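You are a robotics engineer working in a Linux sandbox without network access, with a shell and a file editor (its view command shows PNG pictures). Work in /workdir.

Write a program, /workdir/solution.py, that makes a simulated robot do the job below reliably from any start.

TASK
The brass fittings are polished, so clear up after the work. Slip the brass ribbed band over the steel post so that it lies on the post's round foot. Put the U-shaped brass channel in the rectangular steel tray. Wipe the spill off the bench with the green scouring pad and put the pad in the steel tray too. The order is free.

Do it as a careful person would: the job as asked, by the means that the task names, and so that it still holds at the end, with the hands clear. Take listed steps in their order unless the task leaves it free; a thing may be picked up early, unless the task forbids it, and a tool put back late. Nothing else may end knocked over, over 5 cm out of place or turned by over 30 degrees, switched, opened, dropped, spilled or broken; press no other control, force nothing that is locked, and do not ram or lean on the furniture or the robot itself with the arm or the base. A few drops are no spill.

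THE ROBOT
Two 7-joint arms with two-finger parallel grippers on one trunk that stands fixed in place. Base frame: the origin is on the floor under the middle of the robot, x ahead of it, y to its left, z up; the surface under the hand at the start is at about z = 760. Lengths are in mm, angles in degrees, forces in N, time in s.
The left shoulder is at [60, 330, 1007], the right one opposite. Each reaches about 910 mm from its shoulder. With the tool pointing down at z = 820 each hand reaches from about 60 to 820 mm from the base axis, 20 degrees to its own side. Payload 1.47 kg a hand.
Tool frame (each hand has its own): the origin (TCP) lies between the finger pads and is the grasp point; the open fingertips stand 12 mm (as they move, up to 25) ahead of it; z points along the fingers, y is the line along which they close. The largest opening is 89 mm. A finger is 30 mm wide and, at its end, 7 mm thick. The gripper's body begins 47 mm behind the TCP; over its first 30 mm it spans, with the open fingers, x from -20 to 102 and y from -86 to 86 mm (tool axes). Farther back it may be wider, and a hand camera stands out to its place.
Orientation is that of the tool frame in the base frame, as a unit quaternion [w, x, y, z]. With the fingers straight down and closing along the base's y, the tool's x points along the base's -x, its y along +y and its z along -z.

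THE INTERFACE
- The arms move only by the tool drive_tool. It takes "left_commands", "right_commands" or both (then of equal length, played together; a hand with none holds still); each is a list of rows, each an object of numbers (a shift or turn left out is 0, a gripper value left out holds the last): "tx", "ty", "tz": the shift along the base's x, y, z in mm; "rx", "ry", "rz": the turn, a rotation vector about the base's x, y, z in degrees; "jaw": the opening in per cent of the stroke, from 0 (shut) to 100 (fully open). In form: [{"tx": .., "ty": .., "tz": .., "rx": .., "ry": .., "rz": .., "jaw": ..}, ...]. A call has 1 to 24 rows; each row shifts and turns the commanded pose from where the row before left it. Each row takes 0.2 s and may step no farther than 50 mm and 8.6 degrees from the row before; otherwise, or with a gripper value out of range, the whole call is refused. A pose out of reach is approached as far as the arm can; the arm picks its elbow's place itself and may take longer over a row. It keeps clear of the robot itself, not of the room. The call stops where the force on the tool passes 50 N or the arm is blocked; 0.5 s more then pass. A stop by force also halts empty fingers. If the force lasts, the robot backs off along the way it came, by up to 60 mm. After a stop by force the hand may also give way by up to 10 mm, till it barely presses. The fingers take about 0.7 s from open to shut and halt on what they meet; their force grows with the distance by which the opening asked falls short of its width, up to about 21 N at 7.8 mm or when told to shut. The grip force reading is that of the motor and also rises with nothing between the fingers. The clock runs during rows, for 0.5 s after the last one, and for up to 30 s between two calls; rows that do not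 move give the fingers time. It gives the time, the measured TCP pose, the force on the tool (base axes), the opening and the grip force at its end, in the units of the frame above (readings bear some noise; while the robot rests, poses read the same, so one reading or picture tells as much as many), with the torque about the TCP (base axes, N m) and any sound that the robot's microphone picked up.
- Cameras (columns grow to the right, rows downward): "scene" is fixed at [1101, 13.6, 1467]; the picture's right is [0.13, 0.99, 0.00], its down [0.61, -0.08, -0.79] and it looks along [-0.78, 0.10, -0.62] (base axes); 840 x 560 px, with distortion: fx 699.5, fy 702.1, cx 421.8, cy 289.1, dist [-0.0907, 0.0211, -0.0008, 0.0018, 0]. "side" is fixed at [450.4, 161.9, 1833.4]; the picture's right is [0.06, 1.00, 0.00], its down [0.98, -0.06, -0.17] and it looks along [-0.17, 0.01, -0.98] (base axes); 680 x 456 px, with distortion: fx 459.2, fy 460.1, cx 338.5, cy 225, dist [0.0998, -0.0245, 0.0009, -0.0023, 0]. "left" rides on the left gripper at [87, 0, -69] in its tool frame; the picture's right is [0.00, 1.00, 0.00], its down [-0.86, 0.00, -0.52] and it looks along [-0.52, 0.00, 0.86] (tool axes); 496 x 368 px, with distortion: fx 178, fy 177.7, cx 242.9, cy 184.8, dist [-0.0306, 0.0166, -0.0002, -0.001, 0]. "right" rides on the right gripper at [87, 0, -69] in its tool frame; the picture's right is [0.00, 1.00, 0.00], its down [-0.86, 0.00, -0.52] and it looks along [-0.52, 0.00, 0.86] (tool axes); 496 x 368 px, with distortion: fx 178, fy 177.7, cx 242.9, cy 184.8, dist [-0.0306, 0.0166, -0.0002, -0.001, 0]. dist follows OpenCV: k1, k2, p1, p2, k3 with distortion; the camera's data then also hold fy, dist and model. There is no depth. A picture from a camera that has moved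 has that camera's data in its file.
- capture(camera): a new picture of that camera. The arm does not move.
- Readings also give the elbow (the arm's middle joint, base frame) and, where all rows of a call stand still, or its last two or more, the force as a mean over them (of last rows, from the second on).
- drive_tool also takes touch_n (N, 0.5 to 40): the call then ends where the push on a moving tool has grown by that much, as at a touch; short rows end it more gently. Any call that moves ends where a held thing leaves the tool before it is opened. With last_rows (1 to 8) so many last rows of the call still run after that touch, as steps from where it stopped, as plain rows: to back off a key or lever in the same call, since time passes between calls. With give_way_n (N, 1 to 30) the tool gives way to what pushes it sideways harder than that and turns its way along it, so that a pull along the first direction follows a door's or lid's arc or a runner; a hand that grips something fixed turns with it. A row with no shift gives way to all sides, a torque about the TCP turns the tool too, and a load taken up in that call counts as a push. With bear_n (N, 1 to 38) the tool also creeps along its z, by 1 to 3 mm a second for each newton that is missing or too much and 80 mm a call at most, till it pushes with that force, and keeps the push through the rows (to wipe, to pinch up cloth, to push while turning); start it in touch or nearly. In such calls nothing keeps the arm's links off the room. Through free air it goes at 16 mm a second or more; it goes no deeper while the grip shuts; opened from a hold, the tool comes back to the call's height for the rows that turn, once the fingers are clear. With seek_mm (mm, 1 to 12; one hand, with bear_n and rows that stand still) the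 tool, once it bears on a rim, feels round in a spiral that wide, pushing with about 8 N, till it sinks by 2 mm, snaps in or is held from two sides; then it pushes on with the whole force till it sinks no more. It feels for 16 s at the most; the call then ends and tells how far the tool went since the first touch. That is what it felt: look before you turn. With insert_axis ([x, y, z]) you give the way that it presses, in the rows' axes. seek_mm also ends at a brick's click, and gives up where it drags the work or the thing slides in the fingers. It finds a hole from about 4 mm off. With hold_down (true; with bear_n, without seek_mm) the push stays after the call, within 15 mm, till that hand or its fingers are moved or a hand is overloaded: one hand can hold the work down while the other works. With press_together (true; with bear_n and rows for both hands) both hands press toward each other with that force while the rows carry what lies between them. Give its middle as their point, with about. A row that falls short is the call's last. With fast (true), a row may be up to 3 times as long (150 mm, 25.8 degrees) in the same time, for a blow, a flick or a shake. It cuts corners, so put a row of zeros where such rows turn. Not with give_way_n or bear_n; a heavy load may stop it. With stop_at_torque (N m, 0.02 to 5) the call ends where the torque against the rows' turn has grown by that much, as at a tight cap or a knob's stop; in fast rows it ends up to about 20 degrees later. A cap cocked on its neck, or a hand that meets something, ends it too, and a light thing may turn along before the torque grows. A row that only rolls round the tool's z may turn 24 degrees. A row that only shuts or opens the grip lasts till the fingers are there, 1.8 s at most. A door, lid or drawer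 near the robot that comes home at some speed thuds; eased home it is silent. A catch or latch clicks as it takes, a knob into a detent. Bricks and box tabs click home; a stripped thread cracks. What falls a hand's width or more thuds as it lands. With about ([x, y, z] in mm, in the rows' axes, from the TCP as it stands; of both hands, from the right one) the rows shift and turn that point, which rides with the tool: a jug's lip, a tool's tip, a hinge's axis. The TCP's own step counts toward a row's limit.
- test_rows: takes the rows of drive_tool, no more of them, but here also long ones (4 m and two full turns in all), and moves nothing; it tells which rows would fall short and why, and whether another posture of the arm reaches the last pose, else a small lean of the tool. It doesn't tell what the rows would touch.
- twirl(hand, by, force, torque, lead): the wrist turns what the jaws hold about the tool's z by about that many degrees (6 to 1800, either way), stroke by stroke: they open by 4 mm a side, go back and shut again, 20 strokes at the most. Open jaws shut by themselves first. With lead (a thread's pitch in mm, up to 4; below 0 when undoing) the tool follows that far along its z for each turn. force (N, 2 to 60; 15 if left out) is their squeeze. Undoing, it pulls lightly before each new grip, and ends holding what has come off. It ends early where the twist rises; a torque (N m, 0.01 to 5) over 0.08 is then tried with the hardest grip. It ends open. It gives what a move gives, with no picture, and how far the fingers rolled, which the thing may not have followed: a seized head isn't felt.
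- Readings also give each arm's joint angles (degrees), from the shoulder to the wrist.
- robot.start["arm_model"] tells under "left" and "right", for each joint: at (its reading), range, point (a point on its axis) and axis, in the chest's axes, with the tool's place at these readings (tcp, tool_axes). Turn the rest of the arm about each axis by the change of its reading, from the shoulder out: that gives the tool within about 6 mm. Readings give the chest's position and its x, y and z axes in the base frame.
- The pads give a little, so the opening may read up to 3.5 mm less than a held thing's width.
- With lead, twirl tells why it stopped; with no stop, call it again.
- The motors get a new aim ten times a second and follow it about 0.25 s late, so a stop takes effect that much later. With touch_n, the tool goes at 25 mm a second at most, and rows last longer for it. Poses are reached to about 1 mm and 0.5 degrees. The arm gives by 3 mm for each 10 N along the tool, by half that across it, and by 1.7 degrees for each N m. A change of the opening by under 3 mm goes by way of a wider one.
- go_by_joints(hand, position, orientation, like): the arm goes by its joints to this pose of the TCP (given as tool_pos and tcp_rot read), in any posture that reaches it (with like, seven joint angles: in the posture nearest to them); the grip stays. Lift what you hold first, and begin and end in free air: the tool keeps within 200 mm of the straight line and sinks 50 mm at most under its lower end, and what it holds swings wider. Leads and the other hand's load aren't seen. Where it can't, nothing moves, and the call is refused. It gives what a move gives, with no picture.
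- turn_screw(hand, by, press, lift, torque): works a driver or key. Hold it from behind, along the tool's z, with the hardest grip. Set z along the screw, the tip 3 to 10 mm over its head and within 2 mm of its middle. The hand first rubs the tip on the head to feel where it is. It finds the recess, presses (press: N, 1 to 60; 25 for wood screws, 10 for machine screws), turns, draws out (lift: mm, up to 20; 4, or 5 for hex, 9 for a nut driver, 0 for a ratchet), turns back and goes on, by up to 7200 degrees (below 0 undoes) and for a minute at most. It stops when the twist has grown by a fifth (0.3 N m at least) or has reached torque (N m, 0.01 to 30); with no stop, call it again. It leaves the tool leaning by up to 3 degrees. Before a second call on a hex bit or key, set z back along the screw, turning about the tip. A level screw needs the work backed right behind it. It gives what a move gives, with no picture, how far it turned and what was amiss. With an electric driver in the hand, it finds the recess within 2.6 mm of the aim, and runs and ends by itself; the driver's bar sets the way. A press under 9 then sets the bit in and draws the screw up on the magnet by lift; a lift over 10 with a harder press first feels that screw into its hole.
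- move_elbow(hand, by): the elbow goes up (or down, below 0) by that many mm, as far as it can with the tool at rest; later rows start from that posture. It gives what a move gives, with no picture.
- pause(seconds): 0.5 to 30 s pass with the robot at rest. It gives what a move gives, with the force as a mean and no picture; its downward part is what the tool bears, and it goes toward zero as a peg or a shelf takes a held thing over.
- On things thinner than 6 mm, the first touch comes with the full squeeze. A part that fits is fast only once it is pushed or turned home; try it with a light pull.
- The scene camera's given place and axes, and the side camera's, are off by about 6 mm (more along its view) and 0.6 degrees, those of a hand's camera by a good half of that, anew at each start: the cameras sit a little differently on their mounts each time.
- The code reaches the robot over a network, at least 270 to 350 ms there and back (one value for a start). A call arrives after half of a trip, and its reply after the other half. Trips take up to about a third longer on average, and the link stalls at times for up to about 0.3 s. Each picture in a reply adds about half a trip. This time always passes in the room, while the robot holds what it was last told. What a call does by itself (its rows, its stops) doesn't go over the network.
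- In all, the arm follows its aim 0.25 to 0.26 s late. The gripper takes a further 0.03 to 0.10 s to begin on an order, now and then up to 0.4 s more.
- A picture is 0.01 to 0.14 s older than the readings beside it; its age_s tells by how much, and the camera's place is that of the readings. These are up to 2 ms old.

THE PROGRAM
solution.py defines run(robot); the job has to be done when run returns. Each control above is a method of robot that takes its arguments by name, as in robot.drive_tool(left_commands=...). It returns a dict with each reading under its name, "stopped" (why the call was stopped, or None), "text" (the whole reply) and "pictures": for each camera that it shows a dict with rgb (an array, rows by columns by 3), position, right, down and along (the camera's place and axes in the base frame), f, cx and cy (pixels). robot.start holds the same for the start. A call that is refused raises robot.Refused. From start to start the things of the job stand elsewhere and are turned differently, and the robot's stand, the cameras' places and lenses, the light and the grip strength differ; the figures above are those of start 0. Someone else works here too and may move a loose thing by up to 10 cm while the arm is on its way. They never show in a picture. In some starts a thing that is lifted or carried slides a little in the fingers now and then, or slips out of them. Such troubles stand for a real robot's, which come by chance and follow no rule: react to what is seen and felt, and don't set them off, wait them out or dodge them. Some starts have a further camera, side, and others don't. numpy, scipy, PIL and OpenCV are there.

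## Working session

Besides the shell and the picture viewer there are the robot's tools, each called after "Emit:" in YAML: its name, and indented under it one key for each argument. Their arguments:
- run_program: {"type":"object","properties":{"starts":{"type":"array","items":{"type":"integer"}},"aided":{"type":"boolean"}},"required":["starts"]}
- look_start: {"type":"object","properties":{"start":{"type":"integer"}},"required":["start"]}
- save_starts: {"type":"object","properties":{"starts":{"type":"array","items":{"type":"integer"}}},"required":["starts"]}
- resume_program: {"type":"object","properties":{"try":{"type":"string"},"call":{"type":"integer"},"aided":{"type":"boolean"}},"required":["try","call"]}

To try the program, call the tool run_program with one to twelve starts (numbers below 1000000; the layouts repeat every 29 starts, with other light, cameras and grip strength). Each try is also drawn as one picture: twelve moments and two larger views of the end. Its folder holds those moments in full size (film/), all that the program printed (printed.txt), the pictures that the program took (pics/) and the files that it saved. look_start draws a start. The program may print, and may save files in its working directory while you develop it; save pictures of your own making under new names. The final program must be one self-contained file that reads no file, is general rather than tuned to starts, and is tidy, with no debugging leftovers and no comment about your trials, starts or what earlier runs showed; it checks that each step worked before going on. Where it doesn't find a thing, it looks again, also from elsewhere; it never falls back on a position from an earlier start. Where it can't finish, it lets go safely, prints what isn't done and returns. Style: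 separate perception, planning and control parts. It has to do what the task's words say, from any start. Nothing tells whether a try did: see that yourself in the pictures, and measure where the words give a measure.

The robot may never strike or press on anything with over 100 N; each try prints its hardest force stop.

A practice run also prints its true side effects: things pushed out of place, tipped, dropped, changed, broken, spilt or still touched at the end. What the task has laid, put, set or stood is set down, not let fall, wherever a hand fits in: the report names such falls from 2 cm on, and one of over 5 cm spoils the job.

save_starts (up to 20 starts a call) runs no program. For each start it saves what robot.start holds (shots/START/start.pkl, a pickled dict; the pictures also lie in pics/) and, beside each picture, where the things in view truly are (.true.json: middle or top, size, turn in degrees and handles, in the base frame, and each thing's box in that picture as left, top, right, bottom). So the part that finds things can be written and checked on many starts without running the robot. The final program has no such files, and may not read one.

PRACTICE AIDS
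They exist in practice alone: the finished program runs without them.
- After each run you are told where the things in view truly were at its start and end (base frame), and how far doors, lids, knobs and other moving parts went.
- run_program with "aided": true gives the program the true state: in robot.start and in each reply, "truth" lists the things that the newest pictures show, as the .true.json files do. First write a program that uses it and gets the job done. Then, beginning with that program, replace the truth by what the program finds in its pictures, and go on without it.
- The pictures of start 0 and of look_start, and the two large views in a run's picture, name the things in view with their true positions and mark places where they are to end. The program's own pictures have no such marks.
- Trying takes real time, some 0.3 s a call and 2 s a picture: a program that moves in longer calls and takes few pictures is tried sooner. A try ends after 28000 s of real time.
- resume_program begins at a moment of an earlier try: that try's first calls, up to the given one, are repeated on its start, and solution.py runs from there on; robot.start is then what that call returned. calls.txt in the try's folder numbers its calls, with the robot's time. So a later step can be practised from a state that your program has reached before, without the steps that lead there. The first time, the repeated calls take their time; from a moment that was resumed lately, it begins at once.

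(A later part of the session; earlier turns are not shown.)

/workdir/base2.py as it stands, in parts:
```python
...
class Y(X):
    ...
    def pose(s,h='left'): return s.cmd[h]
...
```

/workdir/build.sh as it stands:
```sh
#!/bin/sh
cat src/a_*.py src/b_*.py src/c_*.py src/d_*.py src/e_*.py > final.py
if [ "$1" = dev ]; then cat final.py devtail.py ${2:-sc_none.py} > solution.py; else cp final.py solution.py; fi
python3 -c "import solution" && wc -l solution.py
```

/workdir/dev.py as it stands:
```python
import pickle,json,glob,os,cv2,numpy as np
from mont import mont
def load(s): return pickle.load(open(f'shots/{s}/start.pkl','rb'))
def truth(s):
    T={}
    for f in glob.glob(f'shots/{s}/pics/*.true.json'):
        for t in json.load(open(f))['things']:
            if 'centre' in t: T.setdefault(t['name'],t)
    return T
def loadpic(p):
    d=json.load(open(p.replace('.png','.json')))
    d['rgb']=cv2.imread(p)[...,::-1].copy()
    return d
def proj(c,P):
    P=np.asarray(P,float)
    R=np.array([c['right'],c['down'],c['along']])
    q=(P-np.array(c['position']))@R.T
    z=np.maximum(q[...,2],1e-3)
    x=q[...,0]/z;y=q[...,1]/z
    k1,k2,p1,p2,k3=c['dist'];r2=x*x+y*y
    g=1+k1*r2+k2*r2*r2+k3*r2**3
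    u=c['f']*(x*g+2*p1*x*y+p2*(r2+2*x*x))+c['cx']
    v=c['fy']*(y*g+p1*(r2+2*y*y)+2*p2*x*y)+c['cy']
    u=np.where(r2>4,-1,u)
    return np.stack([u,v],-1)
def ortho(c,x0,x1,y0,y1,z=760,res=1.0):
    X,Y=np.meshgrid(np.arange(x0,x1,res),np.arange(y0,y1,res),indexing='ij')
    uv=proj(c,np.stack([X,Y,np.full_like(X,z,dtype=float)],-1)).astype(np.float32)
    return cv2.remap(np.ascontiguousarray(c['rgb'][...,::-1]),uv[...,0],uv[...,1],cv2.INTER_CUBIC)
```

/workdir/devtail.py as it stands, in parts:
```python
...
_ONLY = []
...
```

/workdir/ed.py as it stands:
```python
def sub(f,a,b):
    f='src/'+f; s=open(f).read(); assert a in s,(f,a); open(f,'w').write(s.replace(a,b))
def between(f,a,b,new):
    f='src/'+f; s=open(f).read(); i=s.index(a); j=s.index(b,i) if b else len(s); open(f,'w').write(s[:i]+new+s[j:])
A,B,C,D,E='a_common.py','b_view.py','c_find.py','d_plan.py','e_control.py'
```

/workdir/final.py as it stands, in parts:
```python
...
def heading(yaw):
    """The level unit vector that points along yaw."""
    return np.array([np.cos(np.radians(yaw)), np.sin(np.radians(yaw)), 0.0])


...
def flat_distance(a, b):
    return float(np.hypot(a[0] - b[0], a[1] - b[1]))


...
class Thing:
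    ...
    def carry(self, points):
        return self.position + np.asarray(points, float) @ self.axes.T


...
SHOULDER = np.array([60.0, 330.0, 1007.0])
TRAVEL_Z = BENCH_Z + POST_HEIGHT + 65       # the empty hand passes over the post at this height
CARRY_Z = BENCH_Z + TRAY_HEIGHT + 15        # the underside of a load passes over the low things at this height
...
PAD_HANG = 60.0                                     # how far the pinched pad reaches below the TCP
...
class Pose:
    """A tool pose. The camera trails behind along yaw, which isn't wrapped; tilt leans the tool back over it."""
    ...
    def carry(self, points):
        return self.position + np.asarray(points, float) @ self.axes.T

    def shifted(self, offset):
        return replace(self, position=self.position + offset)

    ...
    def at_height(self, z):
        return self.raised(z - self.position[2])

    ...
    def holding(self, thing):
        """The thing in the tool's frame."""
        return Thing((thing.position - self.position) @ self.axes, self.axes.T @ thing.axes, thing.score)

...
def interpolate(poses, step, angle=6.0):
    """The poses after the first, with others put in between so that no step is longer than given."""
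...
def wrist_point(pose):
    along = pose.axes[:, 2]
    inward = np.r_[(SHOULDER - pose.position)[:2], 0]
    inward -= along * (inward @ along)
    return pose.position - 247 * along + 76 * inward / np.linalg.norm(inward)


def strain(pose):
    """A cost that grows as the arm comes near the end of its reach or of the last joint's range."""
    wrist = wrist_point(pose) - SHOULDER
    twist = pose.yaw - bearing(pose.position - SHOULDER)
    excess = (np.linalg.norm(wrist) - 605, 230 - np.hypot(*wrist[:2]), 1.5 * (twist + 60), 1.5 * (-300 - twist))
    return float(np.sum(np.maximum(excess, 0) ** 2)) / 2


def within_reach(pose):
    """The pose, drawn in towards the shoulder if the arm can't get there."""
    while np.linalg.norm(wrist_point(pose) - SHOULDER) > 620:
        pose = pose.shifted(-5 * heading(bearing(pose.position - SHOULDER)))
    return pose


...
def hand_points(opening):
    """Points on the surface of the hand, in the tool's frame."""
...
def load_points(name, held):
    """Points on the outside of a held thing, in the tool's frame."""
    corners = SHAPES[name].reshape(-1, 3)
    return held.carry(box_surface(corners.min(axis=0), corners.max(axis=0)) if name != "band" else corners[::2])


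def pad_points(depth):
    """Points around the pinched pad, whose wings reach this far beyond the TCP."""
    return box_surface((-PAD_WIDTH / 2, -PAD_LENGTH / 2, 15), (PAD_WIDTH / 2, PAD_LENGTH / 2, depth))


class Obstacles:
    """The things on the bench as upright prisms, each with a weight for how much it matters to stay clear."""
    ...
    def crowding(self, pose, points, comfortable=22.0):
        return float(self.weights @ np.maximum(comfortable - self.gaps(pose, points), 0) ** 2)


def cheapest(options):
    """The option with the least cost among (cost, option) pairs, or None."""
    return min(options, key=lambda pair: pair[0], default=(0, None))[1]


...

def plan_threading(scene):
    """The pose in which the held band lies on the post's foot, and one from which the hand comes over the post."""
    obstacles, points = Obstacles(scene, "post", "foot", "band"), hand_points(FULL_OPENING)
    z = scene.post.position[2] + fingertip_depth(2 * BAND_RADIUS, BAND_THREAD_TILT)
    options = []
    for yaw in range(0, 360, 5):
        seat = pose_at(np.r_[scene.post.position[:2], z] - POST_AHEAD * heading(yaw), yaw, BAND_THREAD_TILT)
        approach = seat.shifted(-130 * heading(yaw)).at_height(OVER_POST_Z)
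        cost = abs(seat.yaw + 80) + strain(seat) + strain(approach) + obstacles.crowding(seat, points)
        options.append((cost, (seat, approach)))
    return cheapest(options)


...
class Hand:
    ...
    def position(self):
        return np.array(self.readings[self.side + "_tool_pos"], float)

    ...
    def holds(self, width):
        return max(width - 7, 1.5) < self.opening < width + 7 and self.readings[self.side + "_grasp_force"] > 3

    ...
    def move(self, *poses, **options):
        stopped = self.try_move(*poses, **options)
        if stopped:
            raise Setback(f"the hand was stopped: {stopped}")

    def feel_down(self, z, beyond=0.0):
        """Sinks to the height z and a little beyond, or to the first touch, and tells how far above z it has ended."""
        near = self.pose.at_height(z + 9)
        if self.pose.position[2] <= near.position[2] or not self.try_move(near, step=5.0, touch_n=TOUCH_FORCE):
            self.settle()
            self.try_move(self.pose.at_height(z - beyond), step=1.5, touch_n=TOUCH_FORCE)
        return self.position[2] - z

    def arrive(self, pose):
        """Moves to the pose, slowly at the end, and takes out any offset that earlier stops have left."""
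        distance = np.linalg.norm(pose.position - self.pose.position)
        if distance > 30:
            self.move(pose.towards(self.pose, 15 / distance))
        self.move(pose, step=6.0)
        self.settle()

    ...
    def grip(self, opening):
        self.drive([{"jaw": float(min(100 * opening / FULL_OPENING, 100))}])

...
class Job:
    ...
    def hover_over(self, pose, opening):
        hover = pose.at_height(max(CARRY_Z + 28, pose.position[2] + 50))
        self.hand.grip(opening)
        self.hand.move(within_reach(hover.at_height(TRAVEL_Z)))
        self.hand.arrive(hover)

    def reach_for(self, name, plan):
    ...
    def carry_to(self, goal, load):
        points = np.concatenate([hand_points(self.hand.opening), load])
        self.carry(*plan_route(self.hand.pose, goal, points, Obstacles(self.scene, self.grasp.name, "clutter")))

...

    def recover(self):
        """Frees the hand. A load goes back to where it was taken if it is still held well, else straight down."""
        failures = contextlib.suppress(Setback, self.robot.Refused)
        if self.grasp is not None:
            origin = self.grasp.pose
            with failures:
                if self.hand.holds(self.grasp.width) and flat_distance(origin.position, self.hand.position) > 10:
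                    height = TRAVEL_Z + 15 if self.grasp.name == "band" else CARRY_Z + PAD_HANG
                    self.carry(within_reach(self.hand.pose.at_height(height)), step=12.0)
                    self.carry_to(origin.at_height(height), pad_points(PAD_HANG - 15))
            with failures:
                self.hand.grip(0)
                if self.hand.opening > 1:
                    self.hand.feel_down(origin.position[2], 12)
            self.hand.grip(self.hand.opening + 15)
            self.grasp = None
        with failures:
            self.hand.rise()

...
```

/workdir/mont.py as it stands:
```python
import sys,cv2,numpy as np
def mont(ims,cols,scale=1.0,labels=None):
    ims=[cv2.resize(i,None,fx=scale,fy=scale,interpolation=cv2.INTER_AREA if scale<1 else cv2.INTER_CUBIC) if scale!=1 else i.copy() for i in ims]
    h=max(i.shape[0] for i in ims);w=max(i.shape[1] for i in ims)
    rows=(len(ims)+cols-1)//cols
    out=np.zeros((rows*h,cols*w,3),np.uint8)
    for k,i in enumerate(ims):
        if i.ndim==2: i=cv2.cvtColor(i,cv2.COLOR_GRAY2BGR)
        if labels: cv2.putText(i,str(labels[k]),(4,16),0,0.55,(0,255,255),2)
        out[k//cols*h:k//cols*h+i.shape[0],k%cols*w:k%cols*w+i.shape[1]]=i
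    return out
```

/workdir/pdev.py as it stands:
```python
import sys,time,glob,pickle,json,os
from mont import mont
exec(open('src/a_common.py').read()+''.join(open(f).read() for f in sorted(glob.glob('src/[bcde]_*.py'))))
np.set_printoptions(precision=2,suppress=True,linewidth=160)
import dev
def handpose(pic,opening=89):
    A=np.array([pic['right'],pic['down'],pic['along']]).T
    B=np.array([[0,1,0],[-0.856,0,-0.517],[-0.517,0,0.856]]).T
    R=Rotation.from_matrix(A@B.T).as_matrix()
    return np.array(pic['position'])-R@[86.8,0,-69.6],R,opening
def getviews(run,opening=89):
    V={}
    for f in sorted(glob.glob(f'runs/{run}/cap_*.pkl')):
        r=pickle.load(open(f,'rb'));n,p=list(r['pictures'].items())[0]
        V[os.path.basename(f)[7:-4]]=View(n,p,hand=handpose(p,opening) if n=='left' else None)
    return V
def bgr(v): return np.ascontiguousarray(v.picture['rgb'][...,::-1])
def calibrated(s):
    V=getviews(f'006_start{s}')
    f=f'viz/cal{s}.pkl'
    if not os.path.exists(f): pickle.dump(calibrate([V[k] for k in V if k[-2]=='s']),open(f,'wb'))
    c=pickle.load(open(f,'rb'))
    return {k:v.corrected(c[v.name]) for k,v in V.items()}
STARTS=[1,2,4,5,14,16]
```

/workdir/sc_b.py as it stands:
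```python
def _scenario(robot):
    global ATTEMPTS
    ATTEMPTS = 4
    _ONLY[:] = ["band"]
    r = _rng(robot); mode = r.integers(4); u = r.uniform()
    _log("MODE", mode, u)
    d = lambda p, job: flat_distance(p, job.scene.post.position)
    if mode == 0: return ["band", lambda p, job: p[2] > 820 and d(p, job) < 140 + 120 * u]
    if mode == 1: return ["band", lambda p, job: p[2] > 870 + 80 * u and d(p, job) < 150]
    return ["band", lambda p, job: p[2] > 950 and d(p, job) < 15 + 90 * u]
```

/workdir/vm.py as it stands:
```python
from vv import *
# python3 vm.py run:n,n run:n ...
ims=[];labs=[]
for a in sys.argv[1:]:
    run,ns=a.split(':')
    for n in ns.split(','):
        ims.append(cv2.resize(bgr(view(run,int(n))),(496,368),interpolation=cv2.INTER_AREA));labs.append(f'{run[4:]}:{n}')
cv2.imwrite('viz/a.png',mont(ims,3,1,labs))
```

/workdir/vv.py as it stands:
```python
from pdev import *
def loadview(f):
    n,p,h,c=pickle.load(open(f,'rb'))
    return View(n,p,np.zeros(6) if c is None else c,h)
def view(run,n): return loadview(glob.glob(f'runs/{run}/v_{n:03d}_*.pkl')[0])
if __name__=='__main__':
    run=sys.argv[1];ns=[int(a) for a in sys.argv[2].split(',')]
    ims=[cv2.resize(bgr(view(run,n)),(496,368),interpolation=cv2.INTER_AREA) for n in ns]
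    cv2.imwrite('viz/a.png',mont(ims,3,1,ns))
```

View /workdir/runs/023_start40/film.png

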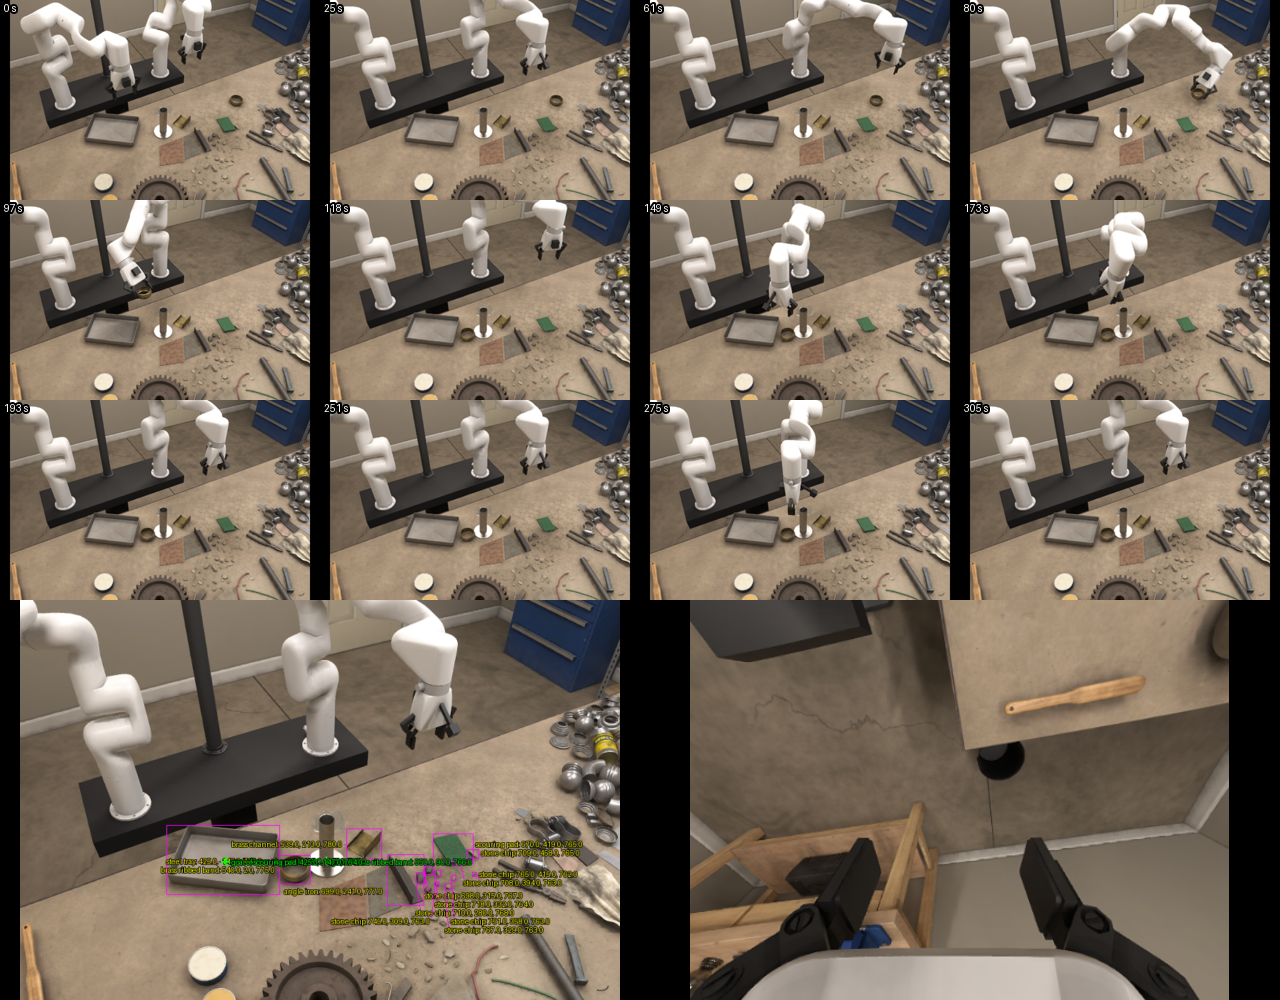

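```bash
cd /workdir && sed -n '129,134p;162,167p' runs/023_start40/log.txt | cut -c1-200; python3 - <<'E'
from pdev import *
a=Pose(np.array([558.2,28.4,991.]),-123.);b=Pose(np.array([538.5,1.2,991.]),-300.,43.)
print('turn and tilt together',[int(np.linalg.norm(wrist_point(p)-SHOULDER)) for p in interpolate([a,b],40)][::3])
print('turn, then tilt       ',[int(np.linalg.norm(wrist_point(p)-SHOULDER)) for p in interpolate([a,replace(b,tilt=0.),b],40)][::3])
E
grep -n "SETBACK from close" -B14 runs/023_start36/log.txt runs/023_start97/log.txt | grep "find band\|refit\|SETBACK" | cut -c1-170
```

```text
   plan_band_grasp [0.1s] Grasp(name='band', pose=Pose(([538.5,   1. , 782.3]), yaw=-300.0, tilt=43.0), opening=89.0, width=81.0)
85 t=222 drive 1  [100.0] [557.8  28.8 991.4] F [-0.9  0.6 -0.7] op 88.9 0.1 [22 22 11 85 -4 74 90] 
86 t=226 drive 24   [546.4  14.7 990.1] F [-0.3  0.1 -0.2] op 88.9 0.1 [ 30  60  18  21 -16 122   2] 
87 t=227 drive 7   [544.1  15.1 990.1] F [-0.1  0.  -0.5] op 88.9 0.0 [ 31  58  18  23 -17 122  -3] 
SETBACK the hand was stopped: it fell short
88 t=229 drive 4   [543.7  14.9 989. ] F [-0.4  0.6  0.2] op 88.9 0.0 [ 12  22  27  88 -11  73   0] 
   plan_band_grasp [0.1s] Grasp(name='band', pose=Pose(([538.9,   1.2, 782.3]), yaw=-300.0, tilt=43.0), opening=89.0, width=81.0)
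107 t=277 drive 1  [100.0] [558.6  29.1 991.3] F [-0.9 -0.2  0.6] op 88.9 0.1 [22 22 12 85 -4 74 89] 
108 t=281 drive 24   [547.1  16.6 990.7] F [ 0.9 -0.1  0.2] op 88.9 0.1 [ 29  60  20  21 -17 123   2] 
109 t=282 drive 7   [544.4  17.  990.2] F [0.8 0.3 0.2] op 88.9 0.0 [ 35  56  -1  28  -5 120 -10] 
SETBACK the hand was stopped: it fell short
110 t=284 drive 5   [544.5  17.5 989.4] F [-2.  -1.2  0. ] op 88.9 0.2 [ 37  20  -5  88   0  72 -10] 
turn and tilt together [557, 566, 584, 607, 631, 650, 661, 660, 644, 614, 570]
turn, then tilt        [556, 556, 556, 555, 555, 555, 555, 555, 555, 554, 556, 562, 568]
runs/023_start36/log.txt-84-   find band [747.2 172.9 775. ] yaw 0 up 1.00 s=0.92 ERR [ 0.2 -0.1 -2. ] 82 [0.5s]
runs/023_start36/log.txt-94-   refit band [743.4 137.5 775. ] yaw 26 up 1.00 s=0.74 ERR [ -3.6 -35.5  -2. ] -72
runs/023_start36/log.txt:95:SETBACK from close by the band doesn't lie as it seemed to
runs/023_start97/log.txt-87-   find band [744.4 181.  775. ] yaw 0 up 1.00 s=0.88 ERR [-0.6 -0.  -3. ] 17 [3.5s]
runs/023_start97/log.txt-97-   refit band [738.  148.5 775. ] yaw 14 up 1.00 s=0.66 ERR [ -7.  -32.5  -3. ] 31
runs/023_start97/log.txt:98:SETBACK from close by the band doesn't lie as it seemed to
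```

```bash
cd /workdir && python3 - <<'E'
from ed import *
sub(E,'''        hover = pose.at_height(max(CARRY_Z + 28, pose.position[2] + 50))
        self.hand.grip(opening)
        self.hand.move(within_reach(hover.at_height(TRAVEL_Z)))
        self.hand.arrive(hover)
''','''        """The tool turns while it is upright and leans only then, which keeps the wrist within reach."""
        high = within_reach(pose.at_height(TRAVEL_Z))
        self.hand.grip(opening)
        self.hand.move(within_reach(replace(high, tilt=0.0)), high)
        self.hand.arrive(pose.at_height(max(CARRY_Z + 28, pose.position[2] + 50)))
''')
E
sed -n 84,95p runs/023_start36/log.txt | cut -c1-170; sed -n 87,98p runs/023_start97/log.txt | cut -c1-170
a=$(sed -n 93p runs/023_start36/log.txt | cut -d' ' -f1); b=$(sed -n 96p runs/023_start97/log.txt | cut -d' ' -f1); python3 vm.py 023_start36:$a 023_start97:$b
```

```text
   find band [747.2 172.9 775. ] yaw 0 up 1.00 s=0.92 ERR [ 0.2 -0.1 -2. ] 82 [0.5s]
55 capture scene
   find post [550.4  89.8 766. ] yaw 0 up 1.00 s=0.72 ERR [  0.4  -0.2 -77. ] -90 [0.2s]
   plan_band_grasp [0.1s] Grasp(name='band', pose=Pose(([747. , 174.4, 782.3]), yaw=-80.0, tilt=43.0), opening=89.0, width=81.0)
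56 t=156 drive 1  [100.0] [698.5 211.2 992.1] F [0.5 0.  0.3] op 88.4 0.0 [ 16  39 -10  58   6  83  84] 
57 t=159 drive 9   [746.3 175.1 991.1] F [0.4 0.2 0. ] op 88.4 0.0 [-1 41  3 65 43 71 87] 
58 t=161 drive 4   [745.8 175.1 859.7] F [ 0.1  0.3 -0.9] op 88.4 0.0 [-1 48  4 73 47 59 76] 
59 t=162 drive 3   [746.9 175.7 844.5] F [ 0.2 -0.7  0.6] op 88.4 0.1 [-1 50  5 73 47 58 75] 
60 t=163 drive 2   [746.7 174.1 842.1] F [ 0.1  0.3 -0.1] op 88.4 0.1 [-1 50  5 73 47 58 75] 
61 capture left
   refit band [743.4 137.5 775. ] yaw 26 up 1.00 s=0.74 ERR [ -3.6 -35.5  -2. ] -72
SETBACK from close by the band doesn't lie as it seemed to
   find band [744.4 181.  775. ] yaw 0 up 1.00 s=0.88 ERR [-0.6 -0.  -3. ] 17 [3.5s]
56 capture scene
   find post [599.9  90.4 766. ] yaw 0 up 1.00 s=0.70 ERR [ -0.1   0.4 -77. ] -90 [0.2s]
   plan_band_grasp [0.1s] Grasp(name='band', pose=Pose(([744.4, 182.5, 782.3]), yaw=-89.99999999999999, tilt=43.0), opening=89.0, width=81.0)
57 t=150 drive 1  [100.0] [700.2 217.2 991.4] F [ 0.2 -1.2  0.2] op 88.9 0.2 [11 39 -2 58  1 83 87] 
58 t=153 drive 8   [730.5 186.6 992.1] F [-1.   0.1  0.7] op 88.9 0.0 [-8 46 12 57 35 80 83] 
59 t=154 drive 4   [744.2 186.5 857.4] F [ 0.5 -0.3  0.1] op 88.9 0.0 [-7 55 12 61 36 69 74] 
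60 t=156 drive 3   [744.9 184.3 842.8] F [-0.1  0.9  0.5] op 88.9 0.0 [-7 57 12 61 37 68 74] 
61 t=157 drive 2   [744.7 183.  842.9] F [0.3 0.8 0.7] op 88.9 0.1 [-7 57 12 62 37 68 74] 
62 capture left
   refit band [738.  148.5 775. ] yaw 14 up 1.00 s=0.66 ERR [ -7.  -32.5  -3. ] 31
SETBACK from close by the band doesn't lie as it seemed to
```

View /workdir/viz/a.png

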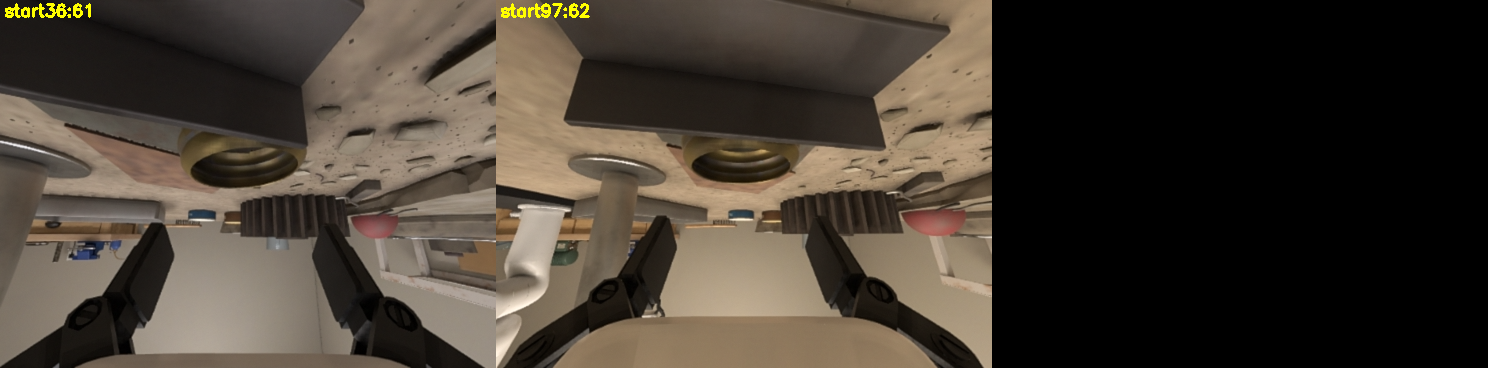

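```bash
cd /workdir && ./build.sh dev sc_b.py
```

```text
1716 solution.py
```

Emit:
run_program:
  starts: [40,99,100,101]
  aided: true

```text
start 40: the program ran to its end; ended at 159 s after 66 calls; force stops 0; side effects: ribbed band on the floor; ribbed band was dropped, not set down; picture: runs/024_start40/film.png
truly, at the start (base frame, mm): brass ribbed band middle [554.0, 586.0, 775.0], turned -67.0 degrees; ring post top [550.0, 90.0, 766.0], turned -90.0 degrees; brass channel middle [539.0, 213.0, 780.0], turned -65.0 degrees; steel tray middle [425.0, -147.0, 780.0], turned 55.0 degrees; scouring pad middle [670.0, 419.0, 765.0]; steel tray top [425.0, -147.0, 764.0], turned -35.0 degrees; ring post middle [550.0, 90.0, 843.0], turned -90.0 degrees; rusty plate middle [696.0, 68.0, 761.0], turned -90.0 degrees; polish tin middle [700.0, -290.0, 774.0], turned -90.0 degrees; stone chip middle [698.0, 315.0, 767.0], turned -33.0 degrees; scrap plate middle [696.0, 158.0, 761.0], turned -90.0 degrees; angle iron middle [699.0, 241.0, 777.0], turned 171.0 degrees; stone chip middle [710.0, 280.0, 768.0], turned -59.0 degrees; stone chip middle [708.0, 394.0, 763.0], turned -125.0 degrees; cement flake middle [795.0, 20.0, 762.0], turned 29.0 degrees; stone chip middle [718.0, 332.0, 764.0], turned -17.0 degrees
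truly, at the end (base frame, mm): brass ribbed band middle [333.0, 2549.0, 15.0], turned 67.0 degrees; ring post top [550.0, 90.0, 766.0], turned -90.0 degrees; brass channel middle [539.0, 213.0, 780.0], turned -65.0 degrees; steel tray middle [424.0, -149.0, 780.0], turned 55.0 degrees; scouring pad middle [670.0, 419.0, 765.0]; steel tray top [424.0, -149.0, 764.0], turned -35.0 degrees; ring post middle [550.0, 90.0, 843.0], turned -90.0 degrees; rusty plate middle [696.0, 68.0, 761.0], turned -90.0 degrees
Setback: the band has slipped from the fingers
Not done: the band isn't on the post.

start 99: the program ran to its end; ended at 199 s after 95 calls; force stops 0; side effects: none; picture: runs/024_start99/film.png
truly, at the start (base frame, mm): brass ribbed band middle [608.0, 405.0, 775.0], turned 8.0 degrees; ring post top [600.0, 140.0, 766.0], turned -90.0 degrees; brass channel middle [427.0, 483.0, 780.0], turned 161.0 degrees; steel tray middle [492.0, -93.0, 780.0], turned 44.0 degrees; scouring pad middle [719.0, 469.0, 765.0]; steel tray top [492.0, -93.0, 764.0], turned -46.0 degrees; ring post middle [600.0, 140.0, 843.0], turned -90.0 degrees; rusty plate middle [746.0, 118.0, 761.0], turned -90.0 degrees; stone chip middle [748.0, 366.0, 767.0], turned -33.0 degrees
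truly, at the end (base frame, mm): brass ribbed band middle [600.0, 141.0, 781.0], turned 17.0 degrees; ring post top [600.0, 140.0, 766.0], turned -90.0 degrees; brass channel middle [427.0, 483.0, 780.0], turned 161.0 degrees; steel tray middle [492.0, -93.0, 780.0], turned 44.0 degrees; scouring pad middle [719.0, 469.0, 765.0]; steel tray top [492.0, -93.0, 764.0], turned -46.0 degrees; stone chip middle [748.0, 366.0, 767.0], turned -33.0 degrees; ring post middle [600.0, 140.0, 843.0], turned -90.0 degrees; stone chip middle [758.0, 445.0, 763.0], turned -125.0 degrees; stone chip middle [760.0, 330.0, 768.0], turned -59.0 degrees; stone chip middle [768.0, 382.0, 764.0], turned -17.0 degrees; stone chip middle [759.0, 509.0, 765.0], turned -161.0 degrees; angle iron middle [749.0, 291.0, 777.0], turned 171.0 degrees; stone chip middle [801.0, 408.0, 763.0], turned -40.0 degrees; stone chip middle [795.0, 359.0, 763.0], turned 16.0 degrees; stone chip middle [799.0, 327.0, 765.0], turned -80.0 degrees
Setback: the band has slipped from the fingers
The job is done.

start 100: the program ran to its end; ended at 219 s after 95 calls; force stops 0; side effects: none; picture: runs/024_start100/film.png
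truly, at the start (base frame, mm): brass ribbed band middle [481.0, 548.0, 775.0], turned -23.0 degrees; ring post top [500.0, 90.0, 766.0], turned -90.0 degrees; brass channel middle [456.0, 281.0, 780.0], turned -167.0 degrees; steel tray middle [398.0, -182.0, 780.0], turned 143.0 degrees; scouring pad middle [619.0, 419.0, 765.0]; steel tray top [398.0, -182.0, 764.0], turned 53.0 degrees; stone chip middle [658.0, 395.0, 763.0], turned -125.0 degrees; stone chip middle [659.0, 459.0, 765.0], turned -161.0 degrees; ring post middle [500.0, 90.0, 843.0], turned -90.0 degrees; stone chip middle [648.0, 316.0, 767.0], turned -33.0 degrees; stone chip middle [668.0, 332.0, 764.0], turned -17.0 degrees; stone chip middle [660.0, 280.0, 768.0], turned -59.0 degrees; stone chip middle [701.0, 358.0, 763.0], turned -40.0 degrees; stone chip middle [715.0, 415.0, 762.0], turned -72.0 degrees; stone chip middle [695.0, 309.0, 763.0], turned 16.0 degrees; angle iron middle [649.0, 241.0, 777.0], turned 171.0 degrees
truly, at the end (base frame, mm): brass ribbed band middle [502.0, 95.0, 781.0], turned 44.0 degrees; ring post top [500.0, 90.0, 766.0], turned -90.0 degrees; brass channel middle [456.0, 281.0, 780.0], turned -167.0 degrees; steel tray middle [398.0, -182.0, 780.0], turned 143.0 degrees; scouring pad middle [619.0, 419.0, 765.0]; steel tray top [398.0, -182.0, 764.0], turned 53.0 degrees; stone chip middle [658.0, 395.0, 763.0], turned -125.0 degrees; stone chip middle [659.0, 459.0, 765.0], turned -161.0 degrees; stone chip middle [648.0, 316.0, 767.0], turned -33.0 degrees; stone chip middle [668.0, 332.0, 764.0], turned -17.0 degrees; stone chip middle [660.0, 280.0, 768.0], turned -59.0 degrees; stone chip middle [701.0, 358.0, 763.0], turned -40.0 degrees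; stone chip middle [715.0, 415.0, 762.0], turned -72.0 degrees; stone chip middle [695.0, 309.0, 763.0], turned 16.0 degrees; angle iron middle [649.0, 241.0, 777.0], turned 171.0 degrees; stone chip middle [717.0, 329.0, 763.0], turned -1.0 degrees
Setback: the band has slipped from the fingers
The job is done.

start 101: the program ran to its end; ended at 540 s after 200 calls; force stops 0; side effects: none; picture: runs/024_start101/film.png
truly, at the start (base frame, mm): brass ribbed band middle [556.0, 479.0, 775.0], turned 85.0 degrees; ring post top [550.0, 90.0, 766.0], turned -90.0 degrees; brass channel middle [530.0, 208.0, 780.0], turned -49.0 degrees; steel tray middle [472.0, -130.0, 780.0], turned 163.0 degrees; scouring pad middle [670.0, 419.0, 765.0]; steel tray top [472.0, -130.0, 764.0], turned 73.0 degrees; ring post middle [550.0, 90.0, 843.0], turned -90.0 degrees; stone chip middle [709.0, 458.0, 765.0], turned -161.0 degrees; stone chip middle [708.0, 394.0, 763.0], turned -125.0 degrees; stone chip middle [698.0, 315.0, 767.0], turned -33.0 degrees; rusty plate middle [696.0, 68.0, 761.0], turned -90.0 degrees; stone chip middle [718.0, 332.0, 764.0], turned -17.0 degrees; stone chip middle [710.0, 280.0, 768.0], turned -59.0 degrees; stone chip middle [751.0, 358.0, 763.0], turned -40.0 degrees; stone chip middle [765.0, 415.0, 762.0], turned -72.0 degrees; angle iron middle [699.0, 241.0, 777.0], turned 171.0 degrees
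truly, at the end (base frame, mm): brass ribbed band middle [644.0, 257.0, 790.0], turned 26.0 degrees; ring post top [550.0, 90.0, 766.0], turned -90.0 degrees; brass channel middle [531.0, 208.0, 780.0], turned -47.0 degrees; steel tray middle [472.0, -130.0, 780.0], turned 163.0 degrees; scouring pad middle [670.0, 419.0, 765.0]; steel tray top [472.0, -130.0, 764.0], turned 73.0 degrees; stone chip middle [708.0, 394.0, 763.0], turned -125.0 degrees; stone chip middle [709.0, 458.0, 765.0], turned -161.0 degrees; stone chip middle [698.0, 315.0, 767.0], turned -33.0 degrees; stone chip middle [718.0, 332.0, 764.0], turned -17.0 degrees; stone chip middle [710.0, 280.0, 768.0], turned -59.0 degrees; stone chip middle [751.0, 358.0, 763.0], turned -40.0 degrees; angle iron middle [699.0, 241.0, 777.0], turned 171.0 degrees; stone chip middle [765.0, 415.0, 762.0], turned -72.0 degrees; stone chip middle [745.0, 309.0, 763.0], turned 16.0 degrees; stone chip middle [767.0, 329.0, 763.0], turned -1.0 degrees
Setback: the band has slipped from the fingers
Setback: the band has slid too far in the fingers
Setback: the band has slid too far in the fingers
Setback: the band has slid too far in the fingers
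Not done: the band isn't on the post.
```

```bash
cd /workdir && grep -n "DROPPED\|SETBACK\|plan_band\|plan_drag\|find band\|refit\|held\|TRUTH brass rib" runs/024_start101/log.txt | cut -c1-200; grep -n "DROPPED" -A8 runs/023_start40/log.txt | cut -c1-150
```

```text
2:      TRUTH brass ribbed band [556.0, 479.0, 775.0] 85.0
24:   find band [556.8 479.6 775. ] yaw 0 up 1.00 s=0.92 ERR [0.8 0.6 0. ] -85 [1.1s]
33:   find band [556.4 479.7 775. ] yaw 0 up 1.00 s=0.93 ERR [0.4 0.7 0. ] -85 [0.3s]
36:   plan_band_grasp [0.1s] Grasp(name='band', pose=Pose(([556.2, 481.2, 782.3]), yaw=-80.0, tilt=43.0), opening=89.0, width=81.0)
43:   refit band [556.5 479.4 775. ] yaw 3 up 1.00 s=0.89 ERR [0.5 0.4 0. ] -82
53:DROPPED band [496.2 253.1 972.6]
54:SETBACK the band has slipped from the fingers
63:      TRUTH brass ribbed band [634.0, 259.0, 790.0] 28.0
75:   find band [633.4 260.  791.6] yaw -133 up 0.84 s=0.89 ERR [-0.6  1.   1.6] 19 [16.0s]
84:   find band [632.7 260.3 792. ] yaw -125 up 0.83 s=0.81 ERR [-1.3  1.3  2. ] 27 [9.8s]
87:   plan_band_grasp [0.1s] Grasp(name='band', pose=Pose(([632. , 261.6, 799.3]), yaw=-60.000000000000014, tilt=43.0), opening=89.0, width=81.0)
94:   refit band [632.7 261.  792. ] yaw -124 up 0.83 s=0.81 ERR [-1.3  2.   2. ] 28
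107:      TRUTH brass ribbed band [437.0, 25.0, 951.0] 115.0
112:      TRUTH brass ribbed band [549.0, 90.0, 952.0] 115.0
113:   held [548.3  89.6 953.1] yaw 27 up 0.93 s=0.63 ERR [-0.7 -0.4  1.1] -88 moved [-0.7  0.  -7.7] turned [ 12.1 -14.3  -1.5]
114:SETBACK the band has slid too far in the fingers
130:      TRUTH brass ribbed band [641.0, 257.0, 790.0] 26.0
142:   find band [640.8 258.  791.3] yaw -140 up 0.85 s=0.88 ERR [-0.2  1.   1.3] 14 [14.6s]
151:   find band [640.4 258.4 791.7] yaw -129 up 0.83 s=0.81 ERR [-0.6  1.4  1.7] 25 [9.9s]
154:   plan_band_grasp [0.1s] Grasp(name='band', pose=Pose(([639.6, 259.7, 799.1]), yaw=-59.99999999999998, tilt=43.0), opening=89.0, width=81.0)
161:   refit band [640.2 258.9 791.7] yaw -130 up 0.83 s=0.84 ERR [-0.8  1.9  1.7] 24
174:      TRUTH brass ribbed band [439.0, 26.0, 957.0] 118.0
180:      TRUTH brass ribbed band [552.0, 92.0, 958.0] 117.0
181:   held [553.4  92.5 955.5] yaw 32 up 0.97 s=0.50 ERR [ 1.4  0.5 -2.5] -85 moved [ 5.4  0.  -5.6] turned [13.2 10.4  1.2]
182:SETBACK the band has slid too far in the fingers
200:      TRUTH brass ribbed band [643.0, 256.0, 790.0] 27.0
212:   find band [642.1 256.8 791.4] yaw -129 up 0.84 s=0.89 ERR [-0.9  0.8  1.4] 24 [11.8s]
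221:   find band [641.3 256.9 791.6] yaw -124 up 0.84 s=0.80 ERR [-1.7  0.9  1.6] 29 [10.3s]
224:   plan_band_grasp [0.1s] Grasp(name='band', pose=Pose(([640.5, 258.2, 798.9]), yaw=-60.00000000000003, tilt=43.0), opening=89.0, width=81.0)
231:   refit band [641.8 257.3 791.6] yaw -123 up 0.84 s=0.85 ERR [-1.2  1.3  1.6] 30
245:      TRUTH brass ribbed band [437.0, 25.0, 958.0] 119.0
251:      TRUTH brass ribbed band [551.0, 91.0, 958.0] 119.0
252:   held [552.8  91.9 955.6] yaw 34 up 0.95 s=0.48 ERR [ 1.8  0.9 -2.4] -85 moved [ 4.5 -0.  -5.5] turned [15.7 13.   1.8]
253:SETBACK the band has slid too far in the fingers
271:      TRUTH brass ribbed band [644.0, 257.0, 790.0] 26.0
283:   find band [643.1 258.2 791.4] yaw -136 up 0.84 s=0.88 ERR [-0.9  1.2  1.4] 18 [11.5s]
59:DROPPED band [479.7  63.4 968.7]
60-SETBACK the band has slipped from the fingers
61-38 t=104 drive 1  [0.0] [481.2  63.1 967.6] F [ 0.3 -0.1 -0.3] op 0.0 22.6 [ 24  -4  22 132 -61  48 -73] 
62-39 t=105 drive 1  [16.853932584269664] [481.2  63.1 967.6] F [-1.1  0.3 -0.1] op 15.0 0.2 [ 24  -4  22 132 -61  48 -73] 
63-40 t=106 drive 2   [481.2  63.1 991.5] F [ 0.9 -0.4  0.5] op 15.0 0.1 [ 25  -6  22 131 -57  50 -77] 
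64-41 t=109 drive 8   [479.7  62.3 991.8] F [0.8 0.1 0.9] op 15.0 0.0 [  21    4   12  108   -1   68 -127] 
65-42 t=110 drive 3   [ 480.9   60.5 1059.8] F [-0.4  0.4 -0.1] op 15.0 0.0 [  21    4   12   97   -1   79 -127] 
66-43 t=112 drive 1  [100.0] [ 481.    60.8 1060.4] F [-0.1  0.1 -0.3] op 88.9 0.1 [  21    4   12   97   -1   79 -127] 
67-44 t=118 go_by 0   [ 479.7  519.9 1060.1] F [ 0.3 -0.6 -0.4] op 88.9 0.0 [-24  -4   0 106   0  78 136] 
```

```bash
cd /workdir && python3 - <<'E'
from ed import *
sub(D,'''def plan_threading(scene):''','''def plan_set_down(scene, grasp):
    """A clear and dry place for a load that has to be put down again, near to where it was taken."""
    obstacles = Obstacles(scene, grasp.name)
    points = np.r_[hand_points(grasp.opening), load_points(grasp.name, grasp.pose.holding(scene.things[grasp.name]))]
    options = []
    for distance, way in itertools.product(range(0, 121, 30), range(0, 360, 30)):
        pose = grasp.pose.shifted(distance * heading(way))
        cost = distance + strain(pose) + obstacles.crowding(pose, points, 30)
        cost += 5 * max(scene.edge + 50 - pose.position[0], 0) ** 2
        if scene.spill is not None:
            cost += np.sum(np.linalg.norm(scene.spill - pose.position, axis=1) < 60)
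        options.append((cost, pose))
    return cheapest(options)


def plan_threading(scene):''')
between(E,'    def recover(self):','            self.hand.grip(self.hand.opening + 15)','''    def recover(self):
        """Frees the hand. A load that is still held well is set down in a clear place, any other straight down."""
        failures = contextlib.suppress(Setback, self.robot.Refused)
        if self.grasp is not None:
            place = plan_set_down(self.scene, self.grasp)
            with failures:
                if self.hand.holds(self.grasp.width) and flat_distance(self.grasp.pose.position, self.hand.position) > 10:
                    height = TRAVEL_Z + 15 if self.grasp.name == "band" else CARRY_Z + PAD_HANG
                    self.carry(within_reach(self.hand.pose.at_height(height)), step=12.0)
                    self.carry_to(place.at_height(height), pad_points(PAD_HANG - 15))
            with failures:
                self.hand.grip(0)
                if self.hand.opening > 1:
                    self.hand.feel_down(place.position[2], 12)
''')
sub(E,'''            place = plan_set_down(self.scene, self.grasp)
            with failures:
                if self.hand.holds(self.grasp.width) and flat_distance(self.grasp.pose.position, self.hand.position) > 10:
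''','''            place = plan_set_down(self.scene, self.grasp)
            carried = flat_distance(self.grasp.pose.position, self.hand.position) > 10
            with failures:
                if carried and self.hand.holds(self.grasp.width):
''')
E
cat > sc_band.py <<'E'
def _scenario(robot):
    _ONLY[:] = ["band"]
    return []
E
./build.sh dev sc_band.py; awk 'length>120 {print FILENAME": "FNR": "length}' src/*.py; grep -n "go_by" runs/024_start101/log.txt | head -4 | cut -c1-80; grep go_by runs/024_start101/calls.txt runs/023_start40/calls.txt
```

```text
1725 solution.py
7:1 t=2 go_by 0   [ 480.2  434.4 1021. ] F [-0.5  0.1  0.7] op 88.7 0.0 [-90 -25
10:4 t=6 go_by 0   [ 480.1  520.3 1059.3] F [ 0.6  0.  -0.2] op 88.7 0.1 [-25  -
61:40 t=91 go_by 0   [ 479.7  520.5 1059.7] F [ 0.3 -0.2  0.5] op 88.7 0.1 [-29 
128:87 t=231 go_by 0   [ 480.7  518.9 1060.2] F [-0.1  0.  -0.5] op 89.0 0.0 [-1
runs/024_start101/calls.txt:1 1.8 s go_by_joints
runs/024_start101/calls.txt:4 6.5 s go_by_joints
runs/024_start101/calls.txt:42 91.0 s go_by_joints
runs/024_start101/calls.txt:89 231.2 s go_by_joints
runs/024_start101/calls.txt:139 377.8 s go_by_joints
runs/024_start101/calls.txt:190 525.3 s go_by_joints
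runs/023_start40/calls.txt:1 2.6 s go_by_joints
runs/023_start40/calls.txt:4 11.5 s go_by_joints
runs/023_start40/calls.txt:46 118.0 s go_by_joints
runs/023_start40/calls.txt:71 178.9 s go_by_joints
runs/023_start40/calls.txt:93 235.1 s go_by_joints
runs/023_start40/calls.txt:115 290.4 s go_by_joints
```

Emit:
resume_program:
  try: "024_start101"
  call: 42
  aided: true

```text
start 101: the program ran to its end; ended at 148 s after 22 calls; force stops 0; side effects: ribbed band on the floor; ribbed band was dropped, not set down; picture: runs/025_start101/film.png
truly, at the start (base frame, mm): brass ribbed band middle [556.0, 479.0, 775.0], turned 85.0 degrees; ring post top [550.0, 90.0, 766.0], turned -90.0 degrees; brass channel middle [530.0, 208.0, 780.0], turned -49.0 degrees; steel tray middle [472.0, -130.0, 780.0], turned 163.0 degrees; scouring pad middle [670.0, 419.0, 765.0]; steel tray top [472.0, -130.0, 764.0], turned 73.0 degrees; ring post middle [550.0, 90.0, 843.0], turned -90.0 degrees; stone chip middle [709.0, 458.0, 765.0], turned -161.0 degrees; stone chip middle [708.0, 394.0, 763.0], turned -125.0 degrees; stone chip middle [698.0, 315.0, 767.0], turned -33.0 degrees; rusty plate middle [696.0, 68.0, 761.0], turned -90.0 degrees; stone chip middle [718.0, 332.0, 764.0], turned -17.0 degrees; stone chip middle [710.0, 280.0, 768.0], turned -59.0 degrees; stone chip middle [751.0, 358.0, 763.0], turned -40.0 degrees; stone chip middle [765.0, 415.0, 762.0], turned -72.0 degrees; angle iron middle [699.0, 241.0, 777.0], turned 171.0 degrees
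truly, at the end (base frame, mm): brass ribbed band middle [-1616.0, 670.0, 15.0], turned 130.0 degrees; ring post top [550.0, 90.0, 766.0], turned -90.0 degrees; brass channel middle [530.0, 208.0, 780.0], turned -49.0 degrees; steel tray middle [472.0, -130.0, 780.0], turned 163.0 degrees; scouring pad middle [670.0, 419.0, 765.0]; steel tray top [472.0, -130.0, 764.0], turned 73.0 degrees; ring post middle [550.0, 90.0, 843.0], turned -90.0 degrees; rusty plate middle [696.0, 68.0, 761.0], turned -90.0 degrees
Not done: the band isn't on the post.
```

Emit:
resume_program:
  try: "023_start40"
  call: 46
  aided: true

```text
start 40: the program ran to its end; ended at 355 s after 104 calls; force stops 0; side effects: none; picture: runs/026_start40/film.png
truly, at the start (base frame, mm): brass ribbed band middle [554.0, 586.0, 775.0], turned -67.0 degrees; ring post top [550.0, 90.0, 766.0], turned -90.0 degrees; brass channel middle [539.0, 213.0, 780.0], turned -65.0 degrees; steel tray middle [425.0, -147.0, 780.0], turned 55.0 degrees; scouring pad middle [670.0, 419.0, 765.0]; steel tray top [425.0, -147.0, 764.0], turned -35.0 degrees; ring post middle [550.0, 90.0, 843.0], turned -90.0 degrees; rusty plate middle [696.0, 68.0, 761.0], turned -90.0 degrees; polish tin middle [700.0, -290.0, 774.0], turned -90.0 degrees; stone chip middle [698.0, 315.0, 767.0], turned -33.0 degrees; scrap plate middle [696.0, 158.0, 761.0], turned -90.0 degrees; angle iron middle [699.0, 241.0, 777.0], turned 171.0 degrees; stone chip middle [710.0, 280.0, 768.0], turned -59.0 degrees; stone chip middle [708.0, 394.0, 763.0], turned -125.0 degrees; cement flake middle [795.0, 20.0, 762.0], turned 29.0 degrees; stone chip middle [718.0, 332.0, 764.0], turned -17.0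 degrees
truly, at the end (base frame, mm): brass ribbed band middle [548.0, 89.0, 781.0], turned 21.0 degrees; ring post top [550.0, 90.0, 766.0], turned -90.0 degrees; brass channel middle [539.0, 213.0, 780.0], turned -65.0 degrees; steel tray middle [425.0, -147.0, 780.0], turned 55.0 degrees; scouring pad middle [670.0, 419.0, 765.0]; steel tray top [425.0, -147.0, 764.0], turned -35.0 degrees; stone chip middle [708.0, 394.0, 763.0], turned -125.0 degrees; stone chip middle [709.0, 458.0, 765.0], turned -161.0 degrees; stone chip middle [698.0, 315.0, 767.0], turned -33.0 degrees; stone chip middle [718.0, 332.0, 764.0], turned -17.0 degrees; stone chip middle [710.0, 280.0, 768.0], turned -59.0 degrees; stone chip middle [751.0, 358.0, 763.0], turned -40.0 degrees; angle iron middle [699.0, 241.0, 777.0], turned 171.0 degrees; stone chip middle [765.0, 415.0, 762.0], turned -72.0 degrees; stone chip middle [745.0, 309.0, 763.0], turned 16.0 degrees; stone chip middle [767.0, 329.0, 763.0], turned -1.0 degrees
Setback: the hand was stopped: it fell short
The job is done.
```

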